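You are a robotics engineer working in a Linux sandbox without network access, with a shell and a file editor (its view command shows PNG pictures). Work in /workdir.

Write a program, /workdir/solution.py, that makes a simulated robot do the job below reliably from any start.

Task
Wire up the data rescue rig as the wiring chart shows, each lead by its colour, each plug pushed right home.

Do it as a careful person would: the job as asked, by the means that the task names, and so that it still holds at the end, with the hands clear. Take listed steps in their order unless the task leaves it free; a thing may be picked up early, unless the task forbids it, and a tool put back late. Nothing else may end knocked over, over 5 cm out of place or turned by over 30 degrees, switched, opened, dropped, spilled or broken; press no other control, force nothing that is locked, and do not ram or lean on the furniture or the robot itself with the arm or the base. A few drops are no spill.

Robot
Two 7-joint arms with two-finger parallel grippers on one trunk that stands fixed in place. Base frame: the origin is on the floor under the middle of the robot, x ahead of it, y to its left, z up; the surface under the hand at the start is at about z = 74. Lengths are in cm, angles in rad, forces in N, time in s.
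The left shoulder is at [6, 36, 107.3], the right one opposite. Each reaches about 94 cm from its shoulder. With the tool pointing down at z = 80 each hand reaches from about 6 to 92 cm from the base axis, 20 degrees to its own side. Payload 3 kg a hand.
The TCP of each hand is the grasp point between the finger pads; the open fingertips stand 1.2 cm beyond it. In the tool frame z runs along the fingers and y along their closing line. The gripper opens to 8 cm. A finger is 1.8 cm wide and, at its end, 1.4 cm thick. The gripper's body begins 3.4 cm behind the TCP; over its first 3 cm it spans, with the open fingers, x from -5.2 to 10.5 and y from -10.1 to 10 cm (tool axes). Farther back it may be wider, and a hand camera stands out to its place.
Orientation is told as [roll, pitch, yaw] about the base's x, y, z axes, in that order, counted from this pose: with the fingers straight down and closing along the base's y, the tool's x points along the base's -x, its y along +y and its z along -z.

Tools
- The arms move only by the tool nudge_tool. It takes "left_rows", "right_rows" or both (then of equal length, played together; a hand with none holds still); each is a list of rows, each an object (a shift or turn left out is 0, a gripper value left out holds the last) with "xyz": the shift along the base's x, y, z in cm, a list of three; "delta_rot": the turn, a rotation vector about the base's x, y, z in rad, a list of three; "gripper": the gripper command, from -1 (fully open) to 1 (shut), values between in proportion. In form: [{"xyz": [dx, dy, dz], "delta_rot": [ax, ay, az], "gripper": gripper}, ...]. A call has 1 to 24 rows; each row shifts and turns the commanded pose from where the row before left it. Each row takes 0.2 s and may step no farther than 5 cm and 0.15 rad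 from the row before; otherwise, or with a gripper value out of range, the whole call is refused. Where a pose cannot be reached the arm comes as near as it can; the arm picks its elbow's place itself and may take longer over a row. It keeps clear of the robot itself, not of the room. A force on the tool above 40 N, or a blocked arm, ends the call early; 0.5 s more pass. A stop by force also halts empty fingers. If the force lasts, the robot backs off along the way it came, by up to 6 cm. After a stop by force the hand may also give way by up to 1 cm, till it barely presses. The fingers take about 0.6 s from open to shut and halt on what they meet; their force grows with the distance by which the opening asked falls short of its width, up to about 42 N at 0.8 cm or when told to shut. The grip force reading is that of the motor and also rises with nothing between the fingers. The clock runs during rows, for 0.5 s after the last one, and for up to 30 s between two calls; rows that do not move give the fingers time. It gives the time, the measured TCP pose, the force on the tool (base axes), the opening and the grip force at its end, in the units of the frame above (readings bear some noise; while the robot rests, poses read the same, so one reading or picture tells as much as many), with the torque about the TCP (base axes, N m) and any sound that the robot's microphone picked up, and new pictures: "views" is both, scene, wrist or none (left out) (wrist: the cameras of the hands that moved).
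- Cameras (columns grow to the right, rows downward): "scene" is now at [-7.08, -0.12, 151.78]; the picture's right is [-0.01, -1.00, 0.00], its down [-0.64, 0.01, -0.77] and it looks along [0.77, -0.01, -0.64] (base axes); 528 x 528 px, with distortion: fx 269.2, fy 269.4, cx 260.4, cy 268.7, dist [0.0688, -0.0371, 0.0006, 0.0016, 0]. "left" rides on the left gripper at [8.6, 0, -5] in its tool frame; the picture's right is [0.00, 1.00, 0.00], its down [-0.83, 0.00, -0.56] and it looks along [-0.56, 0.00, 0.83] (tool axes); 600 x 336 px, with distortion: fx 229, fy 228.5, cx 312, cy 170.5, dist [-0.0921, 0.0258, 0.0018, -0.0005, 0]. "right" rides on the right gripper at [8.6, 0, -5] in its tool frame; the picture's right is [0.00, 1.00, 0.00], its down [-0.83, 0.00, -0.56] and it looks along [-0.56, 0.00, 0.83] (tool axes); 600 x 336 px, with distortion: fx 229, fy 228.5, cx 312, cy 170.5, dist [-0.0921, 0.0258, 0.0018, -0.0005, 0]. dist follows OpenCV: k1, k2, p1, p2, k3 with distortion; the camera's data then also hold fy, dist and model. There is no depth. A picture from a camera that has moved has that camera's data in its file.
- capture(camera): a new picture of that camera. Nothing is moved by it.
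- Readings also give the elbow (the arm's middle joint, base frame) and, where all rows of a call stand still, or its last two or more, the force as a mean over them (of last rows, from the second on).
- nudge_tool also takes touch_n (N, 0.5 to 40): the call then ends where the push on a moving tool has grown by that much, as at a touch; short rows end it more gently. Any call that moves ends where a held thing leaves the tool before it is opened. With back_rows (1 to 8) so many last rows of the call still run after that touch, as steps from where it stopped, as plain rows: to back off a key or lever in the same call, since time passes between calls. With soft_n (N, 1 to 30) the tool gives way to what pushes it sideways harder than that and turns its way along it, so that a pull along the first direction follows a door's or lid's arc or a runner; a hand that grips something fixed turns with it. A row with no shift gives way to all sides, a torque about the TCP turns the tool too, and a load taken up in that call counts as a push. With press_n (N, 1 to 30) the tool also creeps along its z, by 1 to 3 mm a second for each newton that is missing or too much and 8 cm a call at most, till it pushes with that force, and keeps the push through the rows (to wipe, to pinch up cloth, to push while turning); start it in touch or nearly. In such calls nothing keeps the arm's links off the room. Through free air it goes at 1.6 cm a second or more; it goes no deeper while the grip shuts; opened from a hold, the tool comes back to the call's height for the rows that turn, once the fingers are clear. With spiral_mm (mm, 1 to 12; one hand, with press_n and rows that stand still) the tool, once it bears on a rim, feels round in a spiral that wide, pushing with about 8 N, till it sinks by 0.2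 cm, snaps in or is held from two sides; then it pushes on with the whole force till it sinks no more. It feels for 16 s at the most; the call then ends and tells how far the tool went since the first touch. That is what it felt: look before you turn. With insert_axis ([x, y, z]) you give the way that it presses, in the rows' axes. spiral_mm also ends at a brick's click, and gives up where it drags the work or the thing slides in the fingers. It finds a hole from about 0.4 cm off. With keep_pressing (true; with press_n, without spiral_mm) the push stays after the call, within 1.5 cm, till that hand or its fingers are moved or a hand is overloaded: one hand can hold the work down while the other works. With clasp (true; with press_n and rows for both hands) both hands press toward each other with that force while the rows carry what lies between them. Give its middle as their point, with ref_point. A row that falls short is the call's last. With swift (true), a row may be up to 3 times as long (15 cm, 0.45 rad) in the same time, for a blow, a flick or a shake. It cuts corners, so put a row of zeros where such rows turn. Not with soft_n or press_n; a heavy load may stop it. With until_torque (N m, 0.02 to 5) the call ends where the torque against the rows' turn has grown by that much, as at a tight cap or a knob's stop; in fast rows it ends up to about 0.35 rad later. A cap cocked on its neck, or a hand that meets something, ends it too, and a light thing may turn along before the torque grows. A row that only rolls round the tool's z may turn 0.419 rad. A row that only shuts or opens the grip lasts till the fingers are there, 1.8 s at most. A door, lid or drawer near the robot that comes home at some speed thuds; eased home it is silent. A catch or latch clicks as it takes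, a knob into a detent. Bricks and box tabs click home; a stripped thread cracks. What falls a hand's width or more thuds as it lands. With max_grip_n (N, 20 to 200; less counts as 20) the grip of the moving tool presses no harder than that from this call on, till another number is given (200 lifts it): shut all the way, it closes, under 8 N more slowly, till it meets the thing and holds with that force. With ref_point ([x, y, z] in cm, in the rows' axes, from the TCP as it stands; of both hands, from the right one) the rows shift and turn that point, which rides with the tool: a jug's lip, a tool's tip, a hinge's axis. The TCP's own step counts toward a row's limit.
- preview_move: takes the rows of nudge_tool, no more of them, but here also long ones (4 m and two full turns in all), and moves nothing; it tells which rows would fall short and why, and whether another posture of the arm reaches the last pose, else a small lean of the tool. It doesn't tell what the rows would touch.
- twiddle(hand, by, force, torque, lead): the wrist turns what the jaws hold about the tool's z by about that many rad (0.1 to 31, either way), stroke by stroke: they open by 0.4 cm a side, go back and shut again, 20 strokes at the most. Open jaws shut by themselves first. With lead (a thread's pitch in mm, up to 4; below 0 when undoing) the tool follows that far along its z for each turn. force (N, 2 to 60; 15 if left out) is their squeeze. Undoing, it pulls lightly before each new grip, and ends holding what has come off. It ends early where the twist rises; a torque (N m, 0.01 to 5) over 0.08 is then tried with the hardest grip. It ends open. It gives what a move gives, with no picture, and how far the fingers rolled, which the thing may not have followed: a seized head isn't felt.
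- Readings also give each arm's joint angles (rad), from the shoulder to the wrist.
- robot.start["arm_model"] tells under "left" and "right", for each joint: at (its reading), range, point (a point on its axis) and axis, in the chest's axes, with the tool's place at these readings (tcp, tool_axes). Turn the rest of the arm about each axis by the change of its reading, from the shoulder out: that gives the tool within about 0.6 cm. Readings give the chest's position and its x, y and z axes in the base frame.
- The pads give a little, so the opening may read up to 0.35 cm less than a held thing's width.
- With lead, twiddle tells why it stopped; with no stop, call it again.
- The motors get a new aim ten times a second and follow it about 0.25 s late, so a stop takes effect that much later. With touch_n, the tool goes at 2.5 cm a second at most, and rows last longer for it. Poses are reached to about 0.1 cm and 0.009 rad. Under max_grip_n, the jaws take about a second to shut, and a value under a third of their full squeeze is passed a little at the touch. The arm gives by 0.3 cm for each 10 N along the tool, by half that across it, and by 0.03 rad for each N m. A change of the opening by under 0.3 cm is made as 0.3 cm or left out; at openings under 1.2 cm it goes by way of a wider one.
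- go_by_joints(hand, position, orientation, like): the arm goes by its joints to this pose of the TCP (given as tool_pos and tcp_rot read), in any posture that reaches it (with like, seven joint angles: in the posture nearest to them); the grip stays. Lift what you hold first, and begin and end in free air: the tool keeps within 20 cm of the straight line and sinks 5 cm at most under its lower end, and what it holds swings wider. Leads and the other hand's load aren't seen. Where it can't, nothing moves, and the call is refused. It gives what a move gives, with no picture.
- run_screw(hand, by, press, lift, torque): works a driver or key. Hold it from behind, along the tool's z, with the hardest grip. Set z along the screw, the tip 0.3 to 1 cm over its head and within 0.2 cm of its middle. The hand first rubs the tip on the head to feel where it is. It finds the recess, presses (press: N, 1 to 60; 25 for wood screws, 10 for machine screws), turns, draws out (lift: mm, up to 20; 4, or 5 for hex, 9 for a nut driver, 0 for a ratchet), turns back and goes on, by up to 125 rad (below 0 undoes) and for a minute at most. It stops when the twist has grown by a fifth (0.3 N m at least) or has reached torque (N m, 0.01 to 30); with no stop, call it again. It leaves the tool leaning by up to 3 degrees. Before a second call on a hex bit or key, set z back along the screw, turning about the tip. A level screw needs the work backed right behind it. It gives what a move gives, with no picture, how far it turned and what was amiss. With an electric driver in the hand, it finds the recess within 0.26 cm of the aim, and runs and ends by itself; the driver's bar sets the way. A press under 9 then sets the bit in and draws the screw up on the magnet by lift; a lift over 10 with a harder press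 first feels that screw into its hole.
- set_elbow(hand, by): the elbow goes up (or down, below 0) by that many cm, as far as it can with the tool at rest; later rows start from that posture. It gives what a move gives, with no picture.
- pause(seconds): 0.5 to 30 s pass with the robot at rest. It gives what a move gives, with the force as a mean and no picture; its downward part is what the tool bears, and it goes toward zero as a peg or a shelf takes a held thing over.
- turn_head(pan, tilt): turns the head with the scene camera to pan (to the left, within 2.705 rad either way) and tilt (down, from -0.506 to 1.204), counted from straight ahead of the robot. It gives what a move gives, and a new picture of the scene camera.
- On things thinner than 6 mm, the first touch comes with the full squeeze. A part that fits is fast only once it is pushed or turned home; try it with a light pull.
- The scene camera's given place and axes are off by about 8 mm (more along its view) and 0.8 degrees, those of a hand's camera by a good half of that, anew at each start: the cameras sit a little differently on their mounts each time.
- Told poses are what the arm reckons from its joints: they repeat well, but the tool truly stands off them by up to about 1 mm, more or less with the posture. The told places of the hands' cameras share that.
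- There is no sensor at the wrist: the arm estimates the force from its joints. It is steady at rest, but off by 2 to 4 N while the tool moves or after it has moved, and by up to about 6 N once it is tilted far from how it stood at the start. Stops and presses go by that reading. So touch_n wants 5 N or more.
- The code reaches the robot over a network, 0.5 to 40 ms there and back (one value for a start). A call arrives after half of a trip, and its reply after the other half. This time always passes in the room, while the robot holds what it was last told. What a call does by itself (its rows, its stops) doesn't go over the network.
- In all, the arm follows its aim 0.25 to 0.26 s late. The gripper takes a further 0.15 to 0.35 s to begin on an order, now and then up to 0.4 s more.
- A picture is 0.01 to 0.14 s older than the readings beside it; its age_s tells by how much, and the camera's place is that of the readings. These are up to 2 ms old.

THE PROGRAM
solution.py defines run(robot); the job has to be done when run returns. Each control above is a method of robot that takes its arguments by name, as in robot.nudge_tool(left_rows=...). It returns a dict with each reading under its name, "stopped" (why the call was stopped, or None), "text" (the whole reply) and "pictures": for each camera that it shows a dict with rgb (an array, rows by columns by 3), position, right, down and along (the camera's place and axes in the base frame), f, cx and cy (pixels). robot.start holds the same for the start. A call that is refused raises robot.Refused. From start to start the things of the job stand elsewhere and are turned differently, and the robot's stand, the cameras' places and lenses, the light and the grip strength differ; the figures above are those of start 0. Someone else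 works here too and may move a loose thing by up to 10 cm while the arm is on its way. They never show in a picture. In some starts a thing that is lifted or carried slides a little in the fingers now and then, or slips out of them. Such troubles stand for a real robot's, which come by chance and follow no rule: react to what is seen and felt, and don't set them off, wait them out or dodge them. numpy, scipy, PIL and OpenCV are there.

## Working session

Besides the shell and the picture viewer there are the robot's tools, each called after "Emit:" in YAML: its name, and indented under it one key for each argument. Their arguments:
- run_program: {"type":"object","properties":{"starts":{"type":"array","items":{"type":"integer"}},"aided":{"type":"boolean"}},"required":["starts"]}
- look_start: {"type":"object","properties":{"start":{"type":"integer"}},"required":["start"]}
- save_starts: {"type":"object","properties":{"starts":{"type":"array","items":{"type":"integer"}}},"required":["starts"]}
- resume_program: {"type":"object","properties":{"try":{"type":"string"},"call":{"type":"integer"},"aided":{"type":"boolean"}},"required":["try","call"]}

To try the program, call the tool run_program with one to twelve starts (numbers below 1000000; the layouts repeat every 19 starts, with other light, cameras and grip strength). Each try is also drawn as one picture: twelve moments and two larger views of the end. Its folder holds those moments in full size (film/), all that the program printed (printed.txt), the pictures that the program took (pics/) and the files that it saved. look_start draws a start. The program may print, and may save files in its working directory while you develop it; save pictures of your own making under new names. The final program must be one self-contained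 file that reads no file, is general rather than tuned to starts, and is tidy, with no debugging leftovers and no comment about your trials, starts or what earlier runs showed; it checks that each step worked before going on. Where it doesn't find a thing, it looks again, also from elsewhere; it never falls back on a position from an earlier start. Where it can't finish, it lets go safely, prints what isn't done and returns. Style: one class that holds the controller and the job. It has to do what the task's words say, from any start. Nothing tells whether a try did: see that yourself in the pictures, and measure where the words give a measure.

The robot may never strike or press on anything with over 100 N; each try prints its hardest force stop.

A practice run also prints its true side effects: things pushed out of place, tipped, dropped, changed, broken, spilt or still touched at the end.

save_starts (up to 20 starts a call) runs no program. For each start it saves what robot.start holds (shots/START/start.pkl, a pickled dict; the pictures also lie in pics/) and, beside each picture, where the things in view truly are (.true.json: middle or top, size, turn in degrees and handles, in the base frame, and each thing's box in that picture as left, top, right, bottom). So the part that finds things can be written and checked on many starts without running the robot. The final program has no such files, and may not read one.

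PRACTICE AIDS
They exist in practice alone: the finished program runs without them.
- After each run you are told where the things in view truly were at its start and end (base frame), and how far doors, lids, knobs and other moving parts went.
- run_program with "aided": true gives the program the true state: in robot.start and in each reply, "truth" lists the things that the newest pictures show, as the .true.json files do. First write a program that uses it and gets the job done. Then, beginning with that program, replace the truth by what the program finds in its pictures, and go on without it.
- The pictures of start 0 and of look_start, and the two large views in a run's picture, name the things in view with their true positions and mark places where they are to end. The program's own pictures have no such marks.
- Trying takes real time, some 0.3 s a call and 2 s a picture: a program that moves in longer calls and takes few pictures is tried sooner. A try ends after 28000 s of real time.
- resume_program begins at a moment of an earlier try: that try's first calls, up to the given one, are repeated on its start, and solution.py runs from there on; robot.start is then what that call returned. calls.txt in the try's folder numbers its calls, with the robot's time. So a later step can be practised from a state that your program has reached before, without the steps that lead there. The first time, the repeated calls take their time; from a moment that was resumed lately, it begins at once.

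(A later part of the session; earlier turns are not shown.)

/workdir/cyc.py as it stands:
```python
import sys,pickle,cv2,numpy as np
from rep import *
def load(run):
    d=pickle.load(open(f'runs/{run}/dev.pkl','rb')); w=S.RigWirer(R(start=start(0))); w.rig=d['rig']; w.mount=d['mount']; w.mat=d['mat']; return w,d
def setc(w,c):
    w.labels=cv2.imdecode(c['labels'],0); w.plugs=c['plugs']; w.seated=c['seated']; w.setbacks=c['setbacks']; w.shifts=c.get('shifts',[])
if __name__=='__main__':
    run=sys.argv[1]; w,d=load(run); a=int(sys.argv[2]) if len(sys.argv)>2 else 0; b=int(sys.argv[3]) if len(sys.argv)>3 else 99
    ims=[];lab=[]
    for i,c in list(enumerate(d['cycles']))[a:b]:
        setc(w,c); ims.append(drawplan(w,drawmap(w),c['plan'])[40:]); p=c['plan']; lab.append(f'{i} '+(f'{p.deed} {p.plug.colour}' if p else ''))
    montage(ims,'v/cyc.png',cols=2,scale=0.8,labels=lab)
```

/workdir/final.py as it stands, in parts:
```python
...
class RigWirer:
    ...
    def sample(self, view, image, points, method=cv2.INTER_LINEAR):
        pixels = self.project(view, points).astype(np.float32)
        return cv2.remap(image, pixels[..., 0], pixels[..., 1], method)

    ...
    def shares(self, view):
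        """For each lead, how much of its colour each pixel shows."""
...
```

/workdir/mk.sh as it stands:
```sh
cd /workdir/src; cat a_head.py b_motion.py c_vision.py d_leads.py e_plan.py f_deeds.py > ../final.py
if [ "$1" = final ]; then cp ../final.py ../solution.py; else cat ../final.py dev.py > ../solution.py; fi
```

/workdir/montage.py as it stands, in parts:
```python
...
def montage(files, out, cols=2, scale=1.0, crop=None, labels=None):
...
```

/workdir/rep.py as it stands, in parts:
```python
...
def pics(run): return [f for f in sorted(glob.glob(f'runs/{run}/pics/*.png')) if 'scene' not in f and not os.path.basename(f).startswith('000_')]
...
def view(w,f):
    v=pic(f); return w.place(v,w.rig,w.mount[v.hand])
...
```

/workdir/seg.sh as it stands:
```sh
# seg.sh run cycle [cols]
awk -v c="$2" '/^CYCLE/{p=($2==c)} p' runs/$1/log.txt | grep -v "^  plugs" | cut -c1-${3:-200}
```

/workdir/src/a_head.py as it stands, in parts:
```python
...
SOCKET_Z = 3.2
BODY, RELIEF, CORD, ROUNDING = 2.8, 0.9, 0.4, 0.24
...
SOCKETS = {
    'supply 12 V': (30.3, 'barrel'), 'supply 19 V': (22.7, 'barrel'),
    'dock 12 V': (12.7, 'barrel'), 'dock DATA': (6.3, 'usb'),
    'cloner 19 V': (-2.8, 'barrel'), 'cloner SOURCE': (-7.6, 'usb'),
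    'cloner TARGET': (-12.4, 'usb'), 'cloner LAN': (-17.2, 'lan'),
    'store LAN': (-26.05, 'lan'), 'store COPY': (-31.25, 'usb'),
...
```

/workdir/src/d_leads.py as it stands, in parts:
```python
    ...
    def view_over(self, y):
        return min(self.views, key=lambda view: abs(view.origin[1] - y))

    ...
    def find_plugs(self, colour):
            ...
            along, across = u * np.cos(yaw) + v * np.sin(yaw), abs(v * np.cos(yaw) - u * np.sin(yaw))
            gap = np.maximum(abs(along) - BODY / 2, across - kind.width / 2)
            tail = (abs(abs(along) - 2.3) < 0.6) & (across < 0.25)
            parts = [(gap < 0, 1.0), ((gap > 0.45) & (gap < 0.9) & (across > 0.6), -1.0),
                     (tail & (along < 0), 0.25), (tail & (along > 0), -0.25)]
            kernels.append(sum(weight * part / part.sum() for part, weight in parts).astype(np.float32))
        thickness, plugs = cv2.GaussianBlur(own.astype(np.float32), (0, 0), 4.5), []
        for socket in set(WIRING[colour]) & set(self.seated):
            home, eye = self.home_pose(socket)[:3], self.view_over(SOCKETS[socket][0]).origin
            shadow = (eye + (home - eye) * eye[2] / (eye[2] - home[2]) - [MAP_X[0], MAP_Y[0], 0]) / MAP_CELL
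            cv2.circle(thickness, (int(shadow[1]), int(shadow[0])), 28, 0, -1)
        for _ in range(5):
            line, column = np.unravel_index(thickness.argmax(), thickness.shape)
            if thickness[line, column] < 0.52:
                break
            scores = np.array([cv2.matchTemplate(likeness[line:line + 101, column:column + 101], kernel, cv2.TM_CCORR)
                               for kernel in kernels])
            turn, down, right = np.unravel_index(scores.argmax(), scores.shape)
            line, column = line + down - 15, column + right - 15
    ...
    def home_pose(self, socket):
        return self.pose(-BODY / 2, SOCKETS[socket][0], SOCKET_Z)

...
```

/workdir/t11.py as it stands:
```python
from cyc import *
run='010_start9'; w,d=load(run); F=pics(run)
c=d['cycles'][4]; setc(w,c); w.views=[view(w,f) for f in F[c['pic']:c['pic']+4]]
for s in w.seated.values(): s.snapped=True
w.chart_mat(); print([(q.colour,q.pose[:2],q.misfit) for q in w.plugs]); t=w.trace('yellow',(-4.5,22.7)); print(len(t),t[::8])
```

```bash
cd /workdir && cat > ed.py <<'E'
def sub(f,a,b,n=1):
    s=open('/workdir/src/'+f).read(); assert s.count(a)>=1,(f,a); open('/workdir/src/'+f,'w').write(s.replace(a,b) if n==0 else s.replace(a,b,n))
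def cut(f,a,b,new):
    s=open('/workdir/src/'+f).read(); i=s.index(a); j=s.index(b,i) if b else len(s); open('/workdir/src/'+f,'w').write(s[:i]+new+s[j:])
E
python - <<'E'
from ed import *
sub('d_leads.py',"home, eye = self.home_pose(socket)[:3], self.view_over(SOCKETS[socket][0]).origin","rear, eye = np.array([-BODY, SOCKETS[socket][0], SOCKET_Z]), self.view_over(SOCKETS[socket][0]).origin")
sub('d_leads.py',"(eye + (home - eye) * eye[2] / (eye[2] - home[2])","(eye + (rear - eye) * eye[2] / (eye[2] - rear[2])")
sub('d_leads.py',"int(shadow[0])), 28,","int(shadow[0])), 26,")
E
bash mk.sh; python t11.py | head -1
```

```text
[('yellow', array([-19.458, -16.362]), np.float64(0.17788410763500667)), ('blue', array([-16.116, -16.991]), np.float64(0.09244747490775232)), ('green', array([ -6.535, -28.369]), np.float64(0.08651727645732127)), ('green', array([-2.982, 15.454]), np.float64(0.09191208807036881))]
```

Emit:
run_program:
  starts: [0,9]
  aided: true

```text
start 0: the program ran to its end; ended at 514 s after 339 calls; force stops 0; side effects: none; picture: runs/011_start0/film.png
truly, at the start (base frame, cm): red lead middle [58.3, 14.7, 74.3]; red plug middle [57.6, 36.7, 74.6], turned 2.0 degrees; red plug middle [59.1, -7.3, 74.6], turned -178.0 degrees; yellow lead middle [47.4, 7.7, 74.3]; yellow plug middle [46.6, 33.2, 74.6], turned 2.0 degrees; yellow plug middle [48.3, -17.8, 74.6], turned -178.0 degrees; blue lead middle [53.2, -3.2, 74.2]; blue plug middle [53.5, 18.8, 74.5], turned -1.0 degrees; blue plug middle [53.0, -25.2, 74.5], turned 179.0 degrees; green lead middle [55.4, -16.5, 74.3]; green plug middle [55.1, 5.7, 74.6], turned 1.0 degrees; green plug middle [55.8, -38.7, 74.6], turned -179.0 degrees; cleaning pen middle [59.9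, 49.7, 80.3], turned -90.0 degrees; screen cleaner middle [53.3, 49.7, 79.6], turned -90.0 degrees; swab tube middle [56.6, 56.3, 79.7], turned -90.0 degrees; soft brush middle [50.0, 56.3, 79.9], turned -90.0 degrees
truly, at the end (base frame, cm): red lead middle [51.2, 22.3, 75.5]; red plug middle [62.2, 30.3, 77.2], turned -90.0 degrees; red plug middle [62.2, 12.7, 77.2], turned -90.0 degrees; yellow lead middle [50.3, 10.5, 75.4]; yellow plug middle [62.2, 22.7, 77.2], turned -90.0 degrees; yellow plug middle [62.2, -2.8, 77.2], turned -90.0 degrees; blue lead middle [51.1, -0.3, 75.6]; blue plug middle [62.2, 6.3, 77.2], turned -90.0 degrees; blue plug middle [62.2, -7.6, 77.2], turned -90.0 degrees; green lead middle [50.8, -22.7, 75.4]; green plug middle [62.4, -17.2, 77.1], turned -90.0 degrees; green plug middle [62.4, -26.1, 77.2], turned -90.0 degrees; soft brush middle [50.0, 56.3, 79.9], turned -90.0 degrees; screen cleaner middle [53.3, 49.7, 79.6], turned -90.0 degrees; swab tube middle [56.6, 56.3, 79.7], turned -90.0 degrees; cleaning pen middle [59.9, 49.7, 80.3], turned -90.0 degrees
Trying again: the yellow plug has turned in the fingers
All eight plugs are home.
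 0:g-y. 1:g-yx! 2:g-g. 3:r-g 4:g-g. 5:d-b. 6:c-b 7:c-b 8:g-b. 9:r-r 10:d-r. 11:g-r. 12:c-y 13:g-y.

start 9: the program ran to its end; ended at 761 s after 469 calls; force stops 1, the hardest at 45 N; side effects: dr blue lead a on the floor; dr blue lead b on the floor; picture: runs/011_start9/film.png
truly, at the start (base frame, cm): red lead middle [50.9, 6.2, 74.5]; red plug middle [57.8, 27.1, 74.6], turned -15.0 degrees; red plug middle [46.3, -15.1, 74.6], turned 180.0 degrees; yellow lead middle [45.3, -1.9, 74.3]; yellow plug middle [46.5, 23.6, 74.6], turned -3.0 degrees; yellow plug middle [44.1, -27.4, 74.6], turned 177.0 degrees; blue lead middle [47.2, -14.4, 74.3]; blue plug middle [37.6, 2.7, 72.3], turned 66.0 degrees; blue plug middle [47.0, -35.5, 74.5], turned 167.0 degrees; green lead middle [58.8, -16.5, 74.3]; green plug middle [60.6, 5.7, 74.6], turned -5.0 degrees; green plug middle [57.0, -38.6, 74.6], turned 175.0 degrees; cleaning pen middle [59.9, 39.7, 80.3], turned -90.0 degrees; lithium cell middle [56.5, -64.7, 75.3], turned -90.0 degrees; screen cleaner middle [53.3, 39.7, 79.6], turned -90.0 degrees; lithium cell middle [61.7, -64.7, 75.3], turned 90.0 degrees
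truly, at the end (base frame, cm): red lead middle [51.2, 11.3, 75.5]; red plug middle [62.2, 20.3, 77.2], turned -90.0 degrees; red plug middle [62.2, 2.7, 77.2], turned -90.0 degrees; yellow lead middle [50.2, 0.4, 75.4]; yellow plug middle [62.2, 12.7, 77.2], turned -90.0 degrees; yellow plug middle [62.2, -12.8, 77.2], turned -90.0 degrees; blue lead middle [25.3, 27.4, 0.5]; blue plug middle [31.6, 14.6, 0.5], turned 48.0 degrees; blue plug middle [26.2, 21.7, 1.1], turned -15.0 degrees; green lead middle [50.9, -33.4, 75.4]; green plug middle [62.4, -27.2, 77.1], turned -90.0 degrees; green plug middle [62.4, -36.1, 77.2], turned -90.0 degrees; soft brush middle [50.0, 46.3, 79.9], turned -90.0 degrees; screen cleaner middle [53.3, 39.7, 79.6], turned -90.0 degrees; swab tube middle [56.6, 46.3, 79.7], turned -90.0 degrees; cleaning pen middle [59.9, 39.7, 80.3], turned -90.0 degrees
Trying again: the blue cord is not in the fingers
Trying again: the green plug is not squarely in the fingers
Trying again: the blue cord is not in the fingers
Trying again: the blue cord is not in the fingers
Trying again: the blue cord is not in the fingers
Trying again: stopped in row 7 (right hand): the force on the tool changed by as much as was asked; the commanded pose now lies on the row's line, as far along as the tool got
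Drawing stopped: stopped in row 2 (right hand): the force on the tool changed by as much as was asked (hand on the other arm); the commanded pose now lies on the row's line, as far along as the tool got
Trying again: stopped in row 11 (left hand): the force on the tool passed its limit at 45 N (the readings are from after the stop) (hand on the other arm); the commanded pose is now the measured one
Laying down: stopped in row 2 (right hand): the force on the tool changed by as much as was asked; the commanded pose now lies on the row's line, as far along as the tool got
Trying again: the left hand fell short
Not done: blue into dock DATA, blue into cloner SOURCE
 0:d-b. 1:g-r. 2:c-r 3:g-r. 4:c-b! 5:r-g 6:d-g. 7:g-g! 8:d-y. 9:c-g 10:g-g. 11:c-b! 12:c-b! 13:g-y. 14:c-b! 15:c-b! 16:c-b 17:g-bx 18:d-b. 19:c-b 20:d-b!!
```

```bash
cd /workdir; python cyc.py 011_start0 0 15; python - <<'E'
import re
s=open('/workdir/cyc.py').read().replace("cols=2,scale=0.8","cols=3,scale=0.55"); open('/workdir/cyc.py','w').write(s)
E
python cyc.py 011_start0; cp v/cyc.png v/cyc1.png; python cyc.py 011_start9
```

```text
(no output)
```

View /workdir/v/cyc1.png

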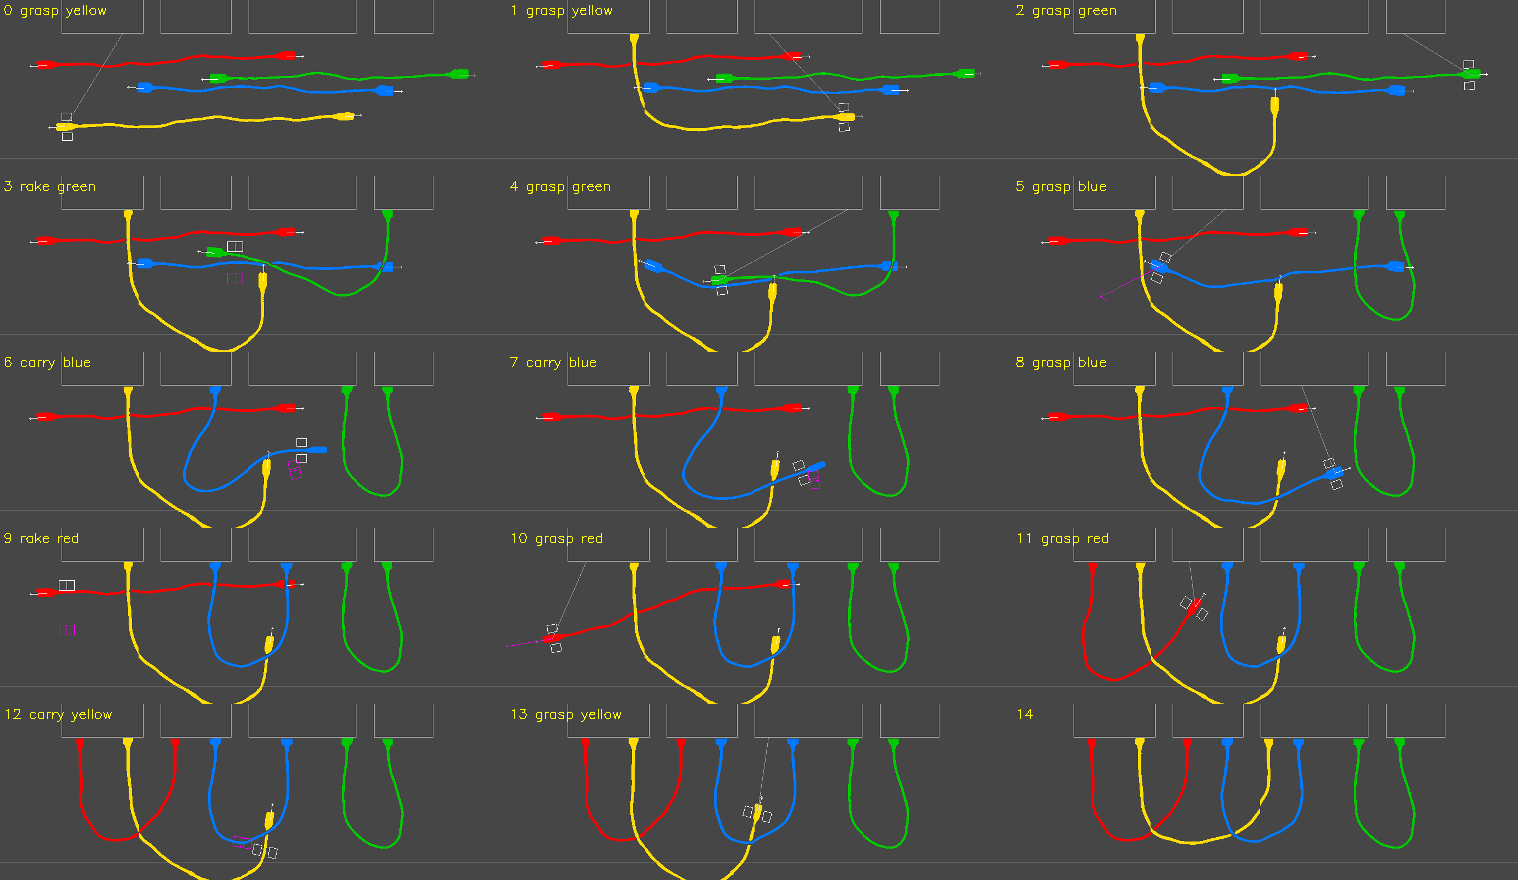

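View /workdir/v/cyc.png

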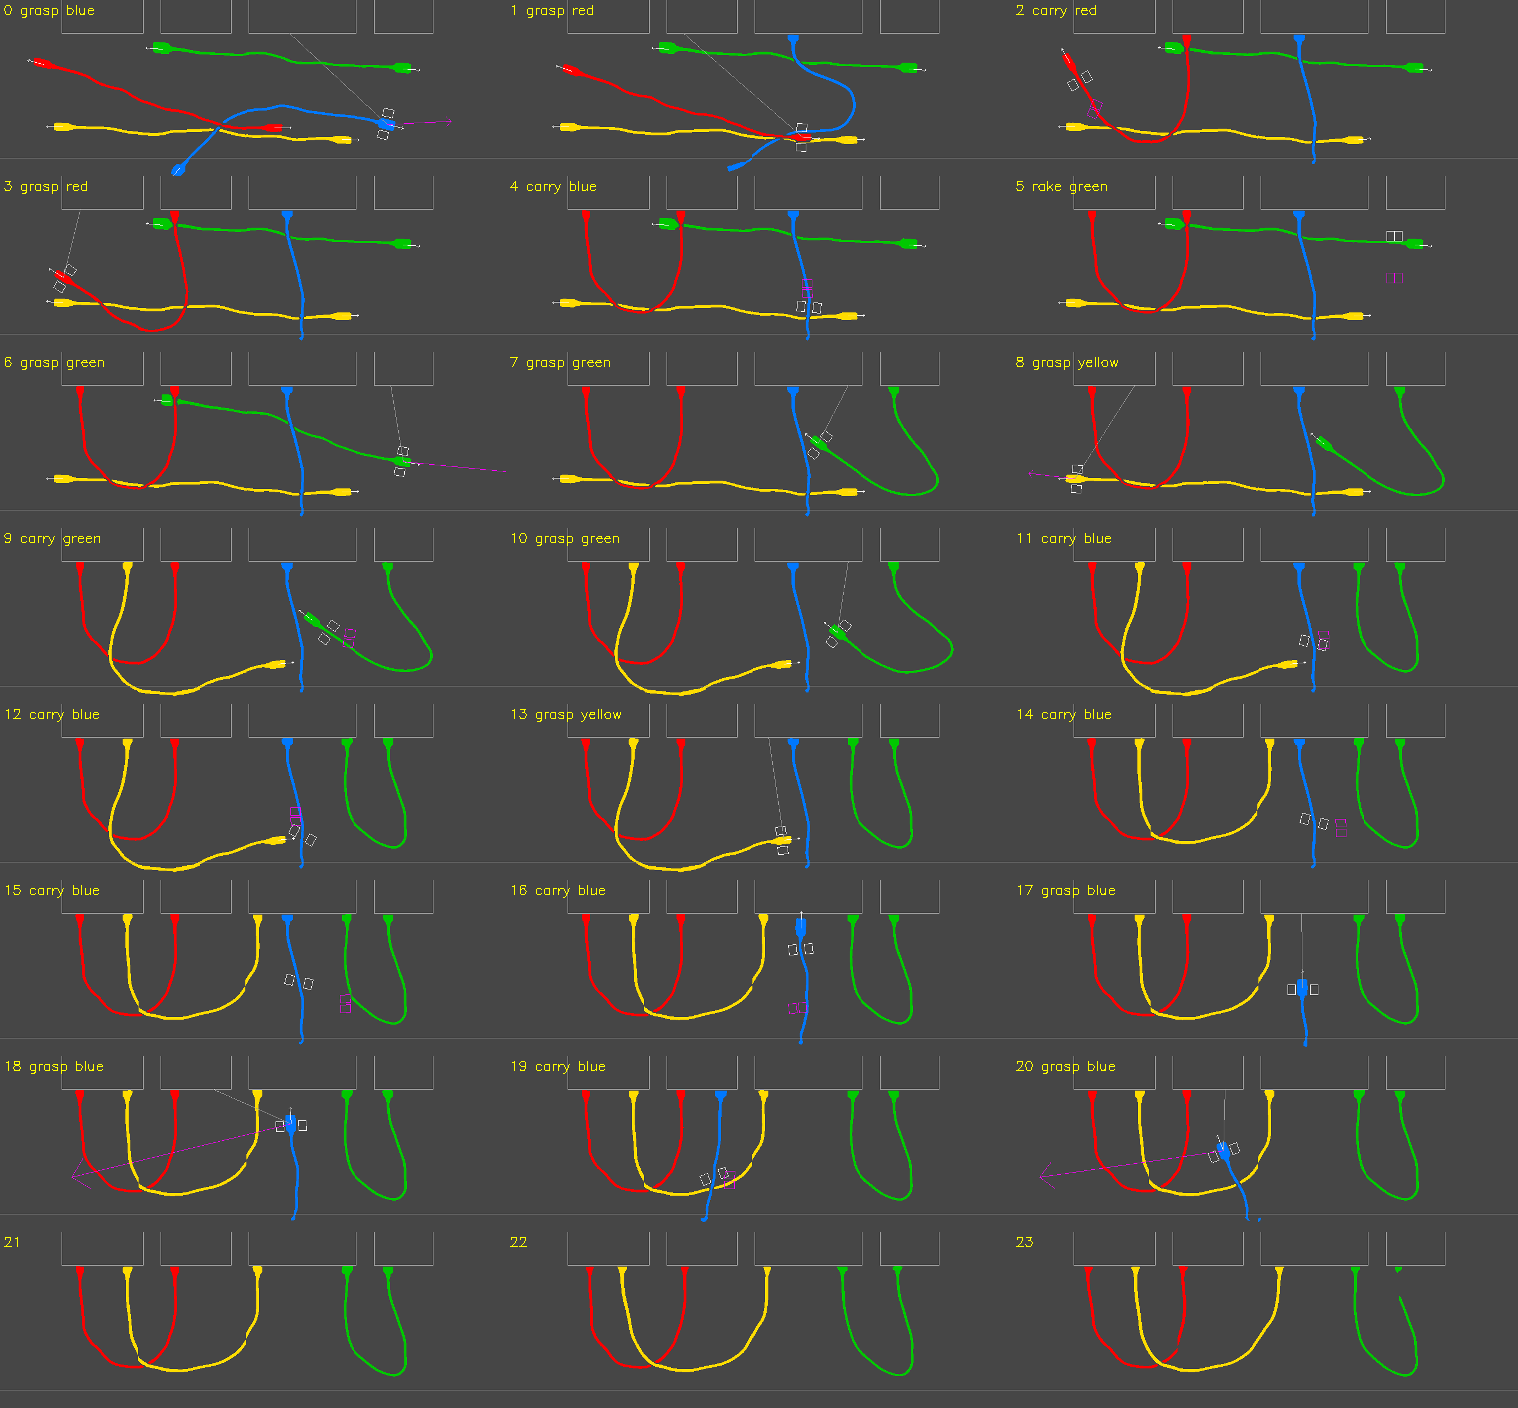

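```bash
cd /workdir && bash seg.sh 011_start0 1 150 | tail -19 | cut -c1-130;  for c in 4 7 11 12 14; do bash seg.sh 011_start9 $c 150 | grep -B1 -m1 grip| cut -c1-110; done; bash seg.sh 011_start9 20 200 | tail -12; bash seg.sh 011_start9 17 130 | tail -16
```

```text
     83.4 left [-6.63 -2.81  4.1   0.11 -5.39 -0.11] lag [ 0.01  0.01 -0.07] F [-2. -1. -2.] 1.1 [ 0.6  0.7  0.   1.9 -0.2  0.5  0
   fit pic 21 yellow guess [-6.32 -2.81  3.27  0.    0.29 -0.11] -> [-6.32 -2.81  3.04  0.   11.3  -0.11] 0.22
      true [-6.27 -2.81  3.3   0.    0.    0.06] [76.7, 77.9]
   socket cloner 19 V [0.   0.04 0.02]
     84.8 left [ -3.88  -2.78   4.28   0.   -16.5   -0.11] lag [ 0.07  0.02 -0.09] F [-3.  0. -3.] 1.1 [ 0.7  0.7 -0.1  1.9 -0.3  
     85.7 left [ -3.45  -2.74   4.13  -0.11 -16.5   -0.05] lag [ 0.    0.   -0.02] F [-3.  0. -2.] 1.1 [ 0.7  0.7 -0.1  1.9 -0.3  
     87.2 left [ -2.76  -2.78   4.18   0.11 -16.33  -0.05] lag [ 0.36  0.04 -0.07] F [-13.   2.  -0.] 1.1 [ 0.7  0.7 -0.1  1.9 -0.
     88.1 left [ -2.76  -2.78   4.18   0.11 -16.16  -0.23] lag [ 0.61  0.04 -0.07] F [-21.   3.   1.] 1.1 [ 0.7  0.7 -0.1  1.9 -0.
     89.0 left [ -2.76  -2.78   4.19   0.17 -16.16  -0.23] lag [ 0.86  0.04 -0.08] F [-26.   4.   3.] 1.1 [ 0.7  0.7 -0.1  1.9 -0.
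     90.0 left [ -2.75  -2.8    4.19   0.29 -15.99  -0.23] lag [ 1.1   0.06 -0.08] F [-35.   6.   5.] 1.1 [ 0.7  0.7 -0.1  1.9 -0.
     91.3 left [ -2.76  -2.74   4.18   0.   -16.39  -0.17] lag [ 0.11  0.   -0.07] F [-7. -0. -2.] 1.1 [ 0.7  0.7 -0.1  1.9 -0.3  
   push (False, np.float64(-5.165331901846315e-05))
     92.4 left [ -3.88  -2.76   4.24   0.   -16.5   -0.17] lag [ 0.07  0.   -0.05] F [-2.  1. -2.] 1.1 [ 0.8  0.7 -0.1  1.9 -0.3  
   fit pic 22 yellow guess [-3.43 -2.76  3.26 -0.11  0.19 -0.2 ] -> [-3.43 -2.8   2.99 -0.11 15.83 -0.2 ] 0.15
      true [-3.37 -2.81  3.5   0.   11.    0.06] [76.5, 78.5]
  TROUBLE the yellow plug has turned in the fingers
     98.3 left [-13.5   -2.79   1.87   0.23  -6.02   0.18] lag [ 0.    0.03 -0.08] F [-3.  0. -1.] 1.1 [ 0.7  0.6  0.   2.1 -0.2  
     grip left 2.3 0.0  
     100.9 left [-13.54  -2.71  16.02   0.23  -6.02   0.18] lag [ 0.04 -0.05 -0.02] F [-2.  1. -3.] 2.3 [ 0.7  0.3  0.1  2.1 -0.2 
     184.9 right [-17.83 -10.08   1.32   0.    -4.01 175.12] lag [ 0.03  0.04 -0.02] F [-1. -2. -0.] 1.46 [ 0.
     grip right 0.0 19.0  
     290.1 right [-10.95 -12.     1.76  -0.29  -6.02  52.1 ] lag [ 0.14  0.03 -0.04] F [ 0. -3. -1.] 2.53 [ 0.
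     grip right 1.23 24.4  
     420.1 right [-14.92  -9.79   1.41   0.    -3.78 166.18] lag [ 0.38 -0.08 -0.11] F [-0. -2. -0.] 2.04 [-0.
     grip right 0.0 16.8  
     442.6 right [-17.8  -10.07   1.3   -0.17  -4.01 151.  ] lag [ 0.31 -0.19 -0.09] F [0. 0. 1.] 2.09 [ 0.1  
     grip right 0.0 18.6  
     510.2 right [-15.33  -9.97   1.29  -0.34  -3.9  164.29] lag [ 0.37 -0.41 -0.16] F [ 0. -3.  1.] 2.11 [ 0.
     grip right 0.0 18.7  
   fit pic 113 blue guess [-11.26   6.54   0.5    0.     0.    20.88] -> [-11.13   6.56   0.5    0.     0.    20.17] 0.07
      true [-11.17   6.5    0.7    0.    -7.    19.79] [73.9, 75.5]
     713.2 right [-11.75   6.44   8.99   0.    -6.07  20.19] lag [ 0.3  -0.01  0.01] F [-2. -0. -0.] 2.73 [ 0.8  0.4 -0.2  2.2  0.1  0.4  0.2]  
     714.3 right [-11.71   6.41   4.04   0.    -6.07  20.19] lag [ 0.26  0.02 -0.  ] F [-1. -2. -1.] 2.73 [ 0.8  0.5 -0.1  2.2  0.2  0.3  0.2]  
     716.4 right [-11.46   6.46   1.45   0.    -6.07  20.19] lag [ 0.27 -0.   -0.01] F [ 0. -1. -0.] 2.73 [ 0.8  0.6 -0.1  2.2  0.2  0.2  0.2]  
     grip right 1.64 24.1  
     739.4 right [-15.96  38.93  23.86  -0.11  -6.76  87.69] lag [0. 0. 0.] F [-2. -2. -1.] 1.63 [ 0.6  0.8  0.6  1.2 -0.4  1.1 -0.4]  stopped in row 2 (right hand): the force on the tool changed by a
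     742.1 right [-18.09  34.82  24.07   0.69 -10.71  21.8 ] lag [0. 0. 0.] F [-0. -1.  2.] 1.63 [ 0.7  0.6  0.3  1.6 -0.4  0.9  0.8]  stopped in row 11 (left hand): the force on the tool passed its l
  TROUBLE stopped in row 11 (left hand): the force on the tool passed its limit at 45 N (the readings are from after the stop) (hand on the other arm); the commanded pose is now the measured one
     743.2 right [-18.12  34.69  24.5    0.17  -8.14  22.48] lag [0. 0. 0.] F [-1. -2. -0.] 1.63 [ 0.7  0.6  0.3  1.5 -0.3  1.   0.8]  stopped in row 2 (right hand): the force on the tool changed by a
     grip right 2.83 0.0 thud 
  TROUBLE the left hand fell short
     600.3 right [-2.32 -7.68  3.63 -0.4  -8.59  0.19] lag [ 0.19  0.09 -0.03] F [-2. -2. -2.] 1.81 [ 0.5  0.6 -0.2  2.2  0.2  0.3
     601.2 right [-2.32 -7.68  3.63 -0.4  -8.48  0.19] lag [ 0.44  0.09 -0.03] F [-9. -2.  1.] 1.81 [ 0.5  0.6 -0.2  2.2  0.2  0.3
     602.1 right [-2.31 -7.69  3.6  -0.46 -8.42  0.19] lag [0.68 0.1  0.  ] F [-17.  -3.   2.] 1.81 [ 0.5  0.6 -0.2  2.2  0.2  0.3
     603.0 right [-2.25 -7.68  3.49 -0.52 -8.19  0.19] lag [0.87 0.09 0.11] F [-20.  -2.   0.] 1.81 [ 0.5  0.6 -0.2  2.2  0.2  0.3
     603.9 right [-2.09 -7.64  3.42 -0.52 -7.91  0.19] lag [0.96 0.05 0.18] F [-24.  -3.  -0.] 1.8 [ 0.5  0.6 -0.2  2.1  0.2  0.3 
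     604.8 right [-1.88 -7.65  3.36 -0.52 -7.91  0.19] lag [1.   0.06 0.24] F [-25.  -2.  -1.] 1.79 [ 0.5  0.6 -0.2  2.1  0.2  0.3
     605.7 right [-1.75 -7.63  3.38 -0.52 -7.79  0.19] lag [1.07 0.04 0.22] F [-26.  -2.   0.] 1.79 [ 0.5  0.6 -0.2  2.1  0.2  0.3
     606.6 right [-1.63 -7.65  3.39 -0.52 -7.79  0.19] lag [1.13 0.06 0.21] F [-27.  -3.   1.] 1.79 [ 0.5  0.6 -0.2  2.1  0.2  0.3
     607.5 right [-1.39 -7.63  3.4  -0.52 -7.79  0.19] lag [1.03 0.04 0.2 ] F [-26.  -3.   1.] 1.8 [ 0.5  0.6 -0.2  2.1  0.2  0.3 
     608.4 right [-1.13 -7.65  3.43 -0.52 -7.91  0.31] lag [0.94 0.06 0.17] F [-24.  -3.   2.] 1.8 [ 0.5  0.6 -0.2  2.1  0.2  0.3 
     609.3 right [-0.95 -7.66  3.47 -0.4  -8.02 -0.03] lag [1.   0.08 0.13] F [-26.  -3.   3.] 1.8 [ 0.5  0.6 -0.2  2.1  0.2  0.3 
     610.2 right [-0.95 -7.66  3.47 -0.29 -7.91 -0.09] lag [1.18 0.08 0.13] F [-31.  -3.   5.] 1.79 [ 0.5  0.6 -0.2  2.1  0.2  0.3
     611.5 right [-1.   -7.7   3.66 -0.11 -8.88  0.02] lag [ 0.15  0.12 -0.06] F [-2. -2. -1.] 1.79 [ 0.5  0.6 -0.2  2.1  0.2  0.3
   push (False, np.float64(1.531827006184336))
     grip right 2.69 0.0  
     614.1 right [-0.97 -7.71 16.09 -0.11 -8.88  0.02] lag [ 0.12  0.13 -0.09] F [ 0. -2. -2.] 2.69 [ 0.6  0.3 -0.3  2.2  0.1  0.5
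```

```bash
cd /workdir && cat > t11.py <<'E'
from cyc import *
run='011_start9'; w,d=load(run); F=pics(run)
c=d['cycles'][11]; setc(w,c); V=[view(w,f) for f in F[c['pic']:c['pic']+4]]
print([v.origin for v in V])
for x in np.arange(-4,-25,-2.0):
    y,z=np.meshgrid(np.arange(-13,-5,0.05),np.arange(-3,5,0.05)); P=np.stack([x+0*y,y,z],-1)
    sc=np.min([w.sample(v,w.shares(v)['blue'],P) for v in V if v.origin[1]<20],0); k=np.unravel_index(cv2.GaussianBlur(sc,(0,0),2).argmax(),sc.shape); print(x,P[k][1:],sc[k].round(2),end=' | ')
montage([np.ascontiguousarray(v.rgb[:,:,::-1]) for v in V],'v/a.png',cols=2)
E
python t11.py
```

```text
[array([-12.928,  29.759,  24.41 ]), array([-13.391,  -9.47 ,  25.268]), array([-13.019,   9.81 ,  24.45 ]), array([-13.423, -29.47 ,  25.238])]
-4.0 [-7.55  3.2 ] 0.93 | -6.0 [-7.65  3.05] 0.87 | -8.0 [-8.15  2.95] 0.82 | -10.0 [-8.7  2.9] 0.86 | -12.0 [-9.15  3.  ] 0.88 | -14.0 [-9.6  3.1] 0.89 | -16.0 [-9.95  3.2 ] 0.92 | -18.0 [-9.9   3.05] 0.91 | -20.0 [-9.75  2.6 ] 0.94 | -22.0 [-10.     1.55] 0.85 | -24.0 [-9.9  -0.45] 0.68 | 
```

View /workdir/v/a.png

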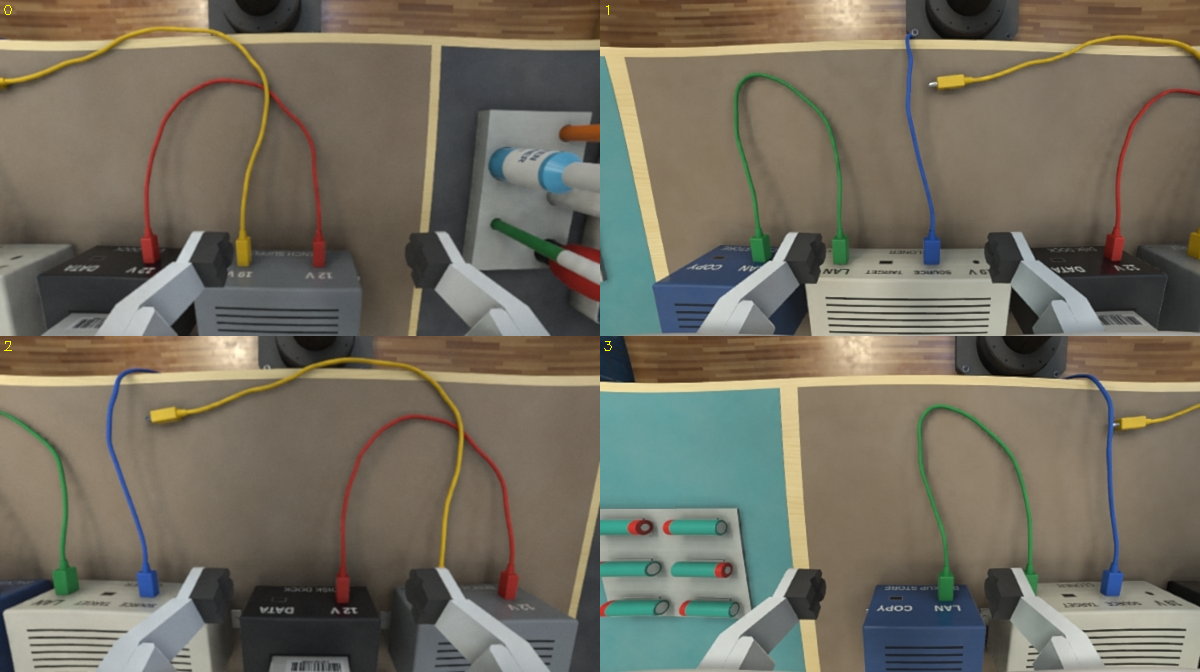

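```bash
cd /workdir && ls && wc -l src/*.py && cat src/a_head.py src/b_motion.py
```

```text
ba0.pkl
ba0.py
base_x.py
body.py
cyc.py
ed.py
final.py
geo.py
lay.py
mk.sh
montage.py
pics
pr.sh
rect.py
rep.py
runs
seg.sh
shots
snaps.py
solution.py
src
start0
t1.py
t10.py
t11.py
t2.py
t3.py
t4.py
t5.py
t6.py
t7.py
t8.py
t9.py
v
   81 src/a_head.py
  130 src/b_motion.py
  158 src/c_vision.py
  203 src/d_leads.py
   57 src/dev.py
    9 src/dev1.py
  313 src/e_plan.py
  209 src/f_deeds.py
 1160 total
"""Wires up the data rescue rig as its wiring chart shows.

Lengths are in cm, forces in N. Planning is done in the rig's frame: x toward
the devices, whose front faces are at x = 0, y to the left of the rig's middle,
z up from the bench. A pose is (x, y, z, roll, pitch, yaw). A hand's own frame
has x ahead (away from its camera), y along the closing line and z up.
"""
from functools import lru_cache
from types import SimpleNamespace as Record

import cv2
import numpy as np
from scipy.optimize import least_squares
from scipy.sparse.csgraph import dijkstra
from scipy.spatial.transform import Rotation

BENCH_Z = 74.0
BENCH_EDGE = -22.7
SOCKET_Z = 3.2
BODY, RELIEF, CORD, ROUNDING = 2.8, 0.9, 0.4, 0.24
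KINDS = {
    'barrel': Record(width=1.2, height=1.2, tip=0.9, hole=(0.64, 0.64)),
    'usb': Record(width=1.7, height=1.0, tip=0.9, hole=(1.38, 0.6)),
    'lan': Record(width=1.5, height=1.3, tip=1.3, hole=(1.32, 0.92)),
}
SOCKETS = {
    'supply 12 V': (30.3, 'barrel'), 'supply 19 V': (22.7, 'barrel'),
    'dock 12 V': (12.7, 'barrel'), 'dock DATA': (6.3, 'usb'),
    'cloner 19 V': (-2.8, 'barrel'), 'cloner SOURCE': (-7.6, 'usb'),
    'cloner TARGET': (-12.4, 'usb'), 'cloner LAN': (-17.2, 'lan'),
    'store LAN': (-26.05, 'lan'), 'store COPY': (-31.25, 'usb'),
}
WIRING = {
    'red': ('supply 12 V', 'dock 12 V'),
    'yellow': ('supply 19 V', 'cloner 19 V'),
    'blue': ('dock DATA', 'cloner SOURCE'),
    'green': ('cloner LAN', 'store LAN'),
}
LEAD_LENGTH = {'red': 44.0, 'yellow': 51.0, 'blue': 44.0, 'green': 44.4}
# Log chroma of each lead, counted from that of the mat.
CHROMA = {'red': (0.55, -0.37), 'yellow': (0.76, 0.37), 'blue': (-0.85, -0.07), 'green': (-0.33, 0.49)}
# Devices: y from, y to, height, colour.
DEVICES = [(19.0, 33.8, 7.0, (95, 102, 115)), (3.0, 15.8, 6.2, (38, 36, 36)),
           (-19.8, -0.2, 6.2, (185, 180, 165)), (-33.8, -23.0, 7.8, (30, 55, 115))]
DEVICE_DEPTH = 9.0
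MAT_RGB = (120, 100, 85)
# Other things to keep off (disk, tool stand, its tools, battery tray): x from, x to, y from, y to, height.
OBSTACLES = [(3.5, 7.0, 4.5, 14.5, 11.2), (-19.0, 6.0, 45.5, 64.0, 2.5),
             (-17.0, 4.0, 47.5, 64.0, 13.0), (-16.0, 8.0, -70.0, -48.0, 3.0)]
# The hand without its fingers: x from, x to, half width, height of the underside over the TCP.
HAND = [(-1.6, 1.6, 10.1, 3.4), (-2.3, 2.3, 10.3, 4.6), (-3.2, 3.2, 10.3, 7.0), (2.8, 5.2, 1.9, 4.3),
        (-9.4, -3.0, 3.0, 4.5), (-11.3, -9.4, 3.0, 6.0), (-5.5, 5.5, 5.5, 9.0)]
PAD_HALF, PAD_THICK, PAD_BELOW = 0.9, 1.4, 1.2
SIDE = {'left': 1, 'right': -1}
SHOULDER = (6.0, 36.0)
READY_JOINTS = [0.0, 0.0, 0.0, 2.25, 0.0, 0.9, 0.0]
TRAVEL_Z, CARRY_Z = 16.0, 8.5
GRASP_TILT, GRASP_BACK = 6.0, 0.35
MAP_X, MAP_Y, MAP_CELL = (-26.0, 10.0), (-47.0, 45.0), 0.1


class RigWirer:
    """Finds the rig and the leads with the hand cameras and plugs them in one by one."""

    def __init__(self, robot):
        self.robot = robot
        self.state = robot.start
        self.rig = np.zeros(3)
        self.aim = {hand: self.reading(hand) for hand in SIDE}
        self.mount = {hand: np.zeros(6) for hand in SIDE}
        self.mat = {}
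        self.views = []
        self.labels = None
        self.plugs = []
        self.seated = {}
        self.setbacks = []
        self.shifts = []
        self.hull = np.array([(x, y, z) for low, high, half, z in HAND
                              for x in np.linspace(low, high, int((high - low) / 0.8) + 2)
                              for y in np.linspace(-half, half, int(half / 0.3) + 2)])

    # ---------------------------------------------------------------- frames and motion

    @staticmethod
    def pose(x, y, z, yaw=0.0, tilt=0.0, roll=0.0):
        """A pose from angles in degrees; with a tilt the fingers point forward."""
        return np.array([x, y, z, *np.radians([roll, -tilt, yaw])])

    @staticmethod
    def axes(pose):
        return Rotation.from_euler('xyz', pose[3:]).as_matrix()

    def compose(self, frame, pose):
        """A pose that is given in the frame of another."""
        axes = self.axes(frame)
        return np.r_[frame[:3] + axes @ pose[:3], Rotation.from_matrix(axes @ self.axes(pose)).as_euler('xyz')]

    def inverse(self, pose):
        axes = self.axes(pose)
        return np.r_[-pose[:3] @ axes, Rotation.from_matrix(axes.T).as_euler('xyz')]

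    @staticmethod
    def at_height(pose, z):
        return np.r_[pose[:2], z, pose[3:]]

    @staticmethod
    def heading(yaw):
        return np.array([np.cos(yaw), np.sin(yaw)])

    @staticmethod
    def wrapped(angle):
        return (angle + np.pi) % (2 * np.pi) - np.pi

    @staticmethod
    def placement(rig):
        """Origin and axes of the rig's frame in the base frame."""
        return np.array([rig[0], rig[1], BENCH_Z]), Rotation.from_euler('z', rig[2]).as_matrix()

    def to_base(self, pose):
        origin, axes = self.placement(self.rig)
        return np.r_[origin + axes @ pose[:3], pose[3:5], pose[5] + self.rig[2]]

    def to_rig(self, pose):
        origin, axes = self.placement(self.rig)
        return np.r_[(pose[:3] - origin) @ axes, pose[3:5], pose[5] - self.rig[2]]

    def reading(self, hand, near_yaw=0.0):
        pose = np.r_[self.state[hand + '_tool_pos'], self.state[hand + '_tcp_rot']]
        pose[5] = near_yaw + self.wrapped(pose[5] - near_yaw)
        return pose

    def where(self, hand):
        return self.to_rig(self.reading(hand, self.aim[hand][5]))

    def aimed(self, hand, x=0.0, y=0.0, z=0.0):
        """The commanded pose in the rig's frame, shifted."""
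        return self.to_rig(self.aim[hand]) + [x, y, z, 0, 0, 0]

    def force(self, hand):
        return np.array(self.state[hand + '_wrist_force']) @ self.placement(self.rig)[1]

    def width(self, hand):
        return self.state[hand + '_grip_width']

    def rows(self, hand, poses, step, turn=0.135):
        """Rows that lead from the commanded pose through the given ones."""
        track = [self.aim[hand]]
        for pose in poses:
            start, end = track[-1], self.to_base(pose)
            shift = end - start
            count = int(np.ceil(max(np.linalg.norm(shift[:3]) / step, np.linalg.norm(shift[3:]) / turn, 1)))
            track += [start + shift * k / count for k in range(1, count + 1)]
        turns = Rotation.from_euler('xyz', np.array(track)[:, 3:])
        turns = (turns[1:] * turns[:-1].inv()).as_rotvec()
        return [{'xyz': (b[:3] - a[:3]).tolist(), 'delta_rot': w.tolist()}
                for a, b, w in zip(track, track[1:], turns)]

    def move(self, paths, step=4.5, opening=None, settle=0, slack=1.0, **options):
        """Moves each named hand through its poses; raises RuntimeError unless all arrive."""
        rows = {hand: self.rows(hand, poses, step) for hand, poses in paths.items()}
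        count = max(map(len, rows.values())) + settle
        for hand, poses in paths.items():
            rows[hand] += [{} for _ in range(count - len(rows[hand]))]
            self.aim[hand] = self.to_base(poses[-1])
            if opening is not None:
                rows[hand][0]['gripper'] = 1 - opening / 4
        trouble = None
        for first in range(0, count, 24):
            self.state = self.robot.nudge_tool(
                **{hand + '_rows': rows[hand][first:first + 24] for hand in rows}, **options)
            trouble = self.state['stopped']
            if trouble:
                break
        for hand in paths:
            now = self.reading(hand, self.aim[hand][5])
            error = now - self.aim[hand]
            if np.linalg.norm(error[:3]) > slack or np.linalg.norm(error[3:]) > 0.08:
                trouble = trouble or f'the {hand} hand fell short'
        if trouble:
            for hand in paths:
                self.aim[hand] = self.reading(hand, self.aim[hand][5])
            raise RuntimeError(trouble)

    def grip(self, hand, opening, **options):
        self.state = self.robot.nudge_tool(**{hand + '_rows': [{'gripper': 1 - opening / 4}]}, **options)
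        if self.state['stopped']:
            self.aim[hand] = self.reading(hand, self.aim[hand][5])

    def reach(self, hand, pose, step=3.0):
        """Moves to a pose; gives what must be added to poses near it for the hand to be truly there."""
        self.move({hand: [pose]}, step=step, settle=1)
        return np.r_[(pose - self.where(hand))[:3], 0, 0, 0]

    def rise(self, hand):
        """Goes straight up until the hand is over everything on the bench."""
        lack = TRAVEL_Z - 2.0 - self.aimed(hand)[2]
        if lack > 0:
            self.move({hand: [self.aimed(hand, z=min(lack, 4.0)), self.aimed(hand, z=lack + 2.0)]}, step=3.0, slack=3.0)

    def rest_pose(self, hand):
        return self.pose(-21.0, 50.0 * SIDE[hand], 28.0)

    def straighten(self, hand):
        """Takes the arm to its rest pose in the ready posture."""
        self.rise(hand)
        self.move({hand: [self.aimed(hand, z=max(26.0 - self.aimed(hand)[2], 0.0))]}, slack=8.0)
        goal = self.to_base(self.rest_pose(hand))
        self.state = self.robot.go_by_joints(hand=hand, position=goal[:3].tolist(),
                                             orientation=goal[3:].tolist(), like=READY_JOINTS)
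        self.aim[hand] = self.reading(hand)
```

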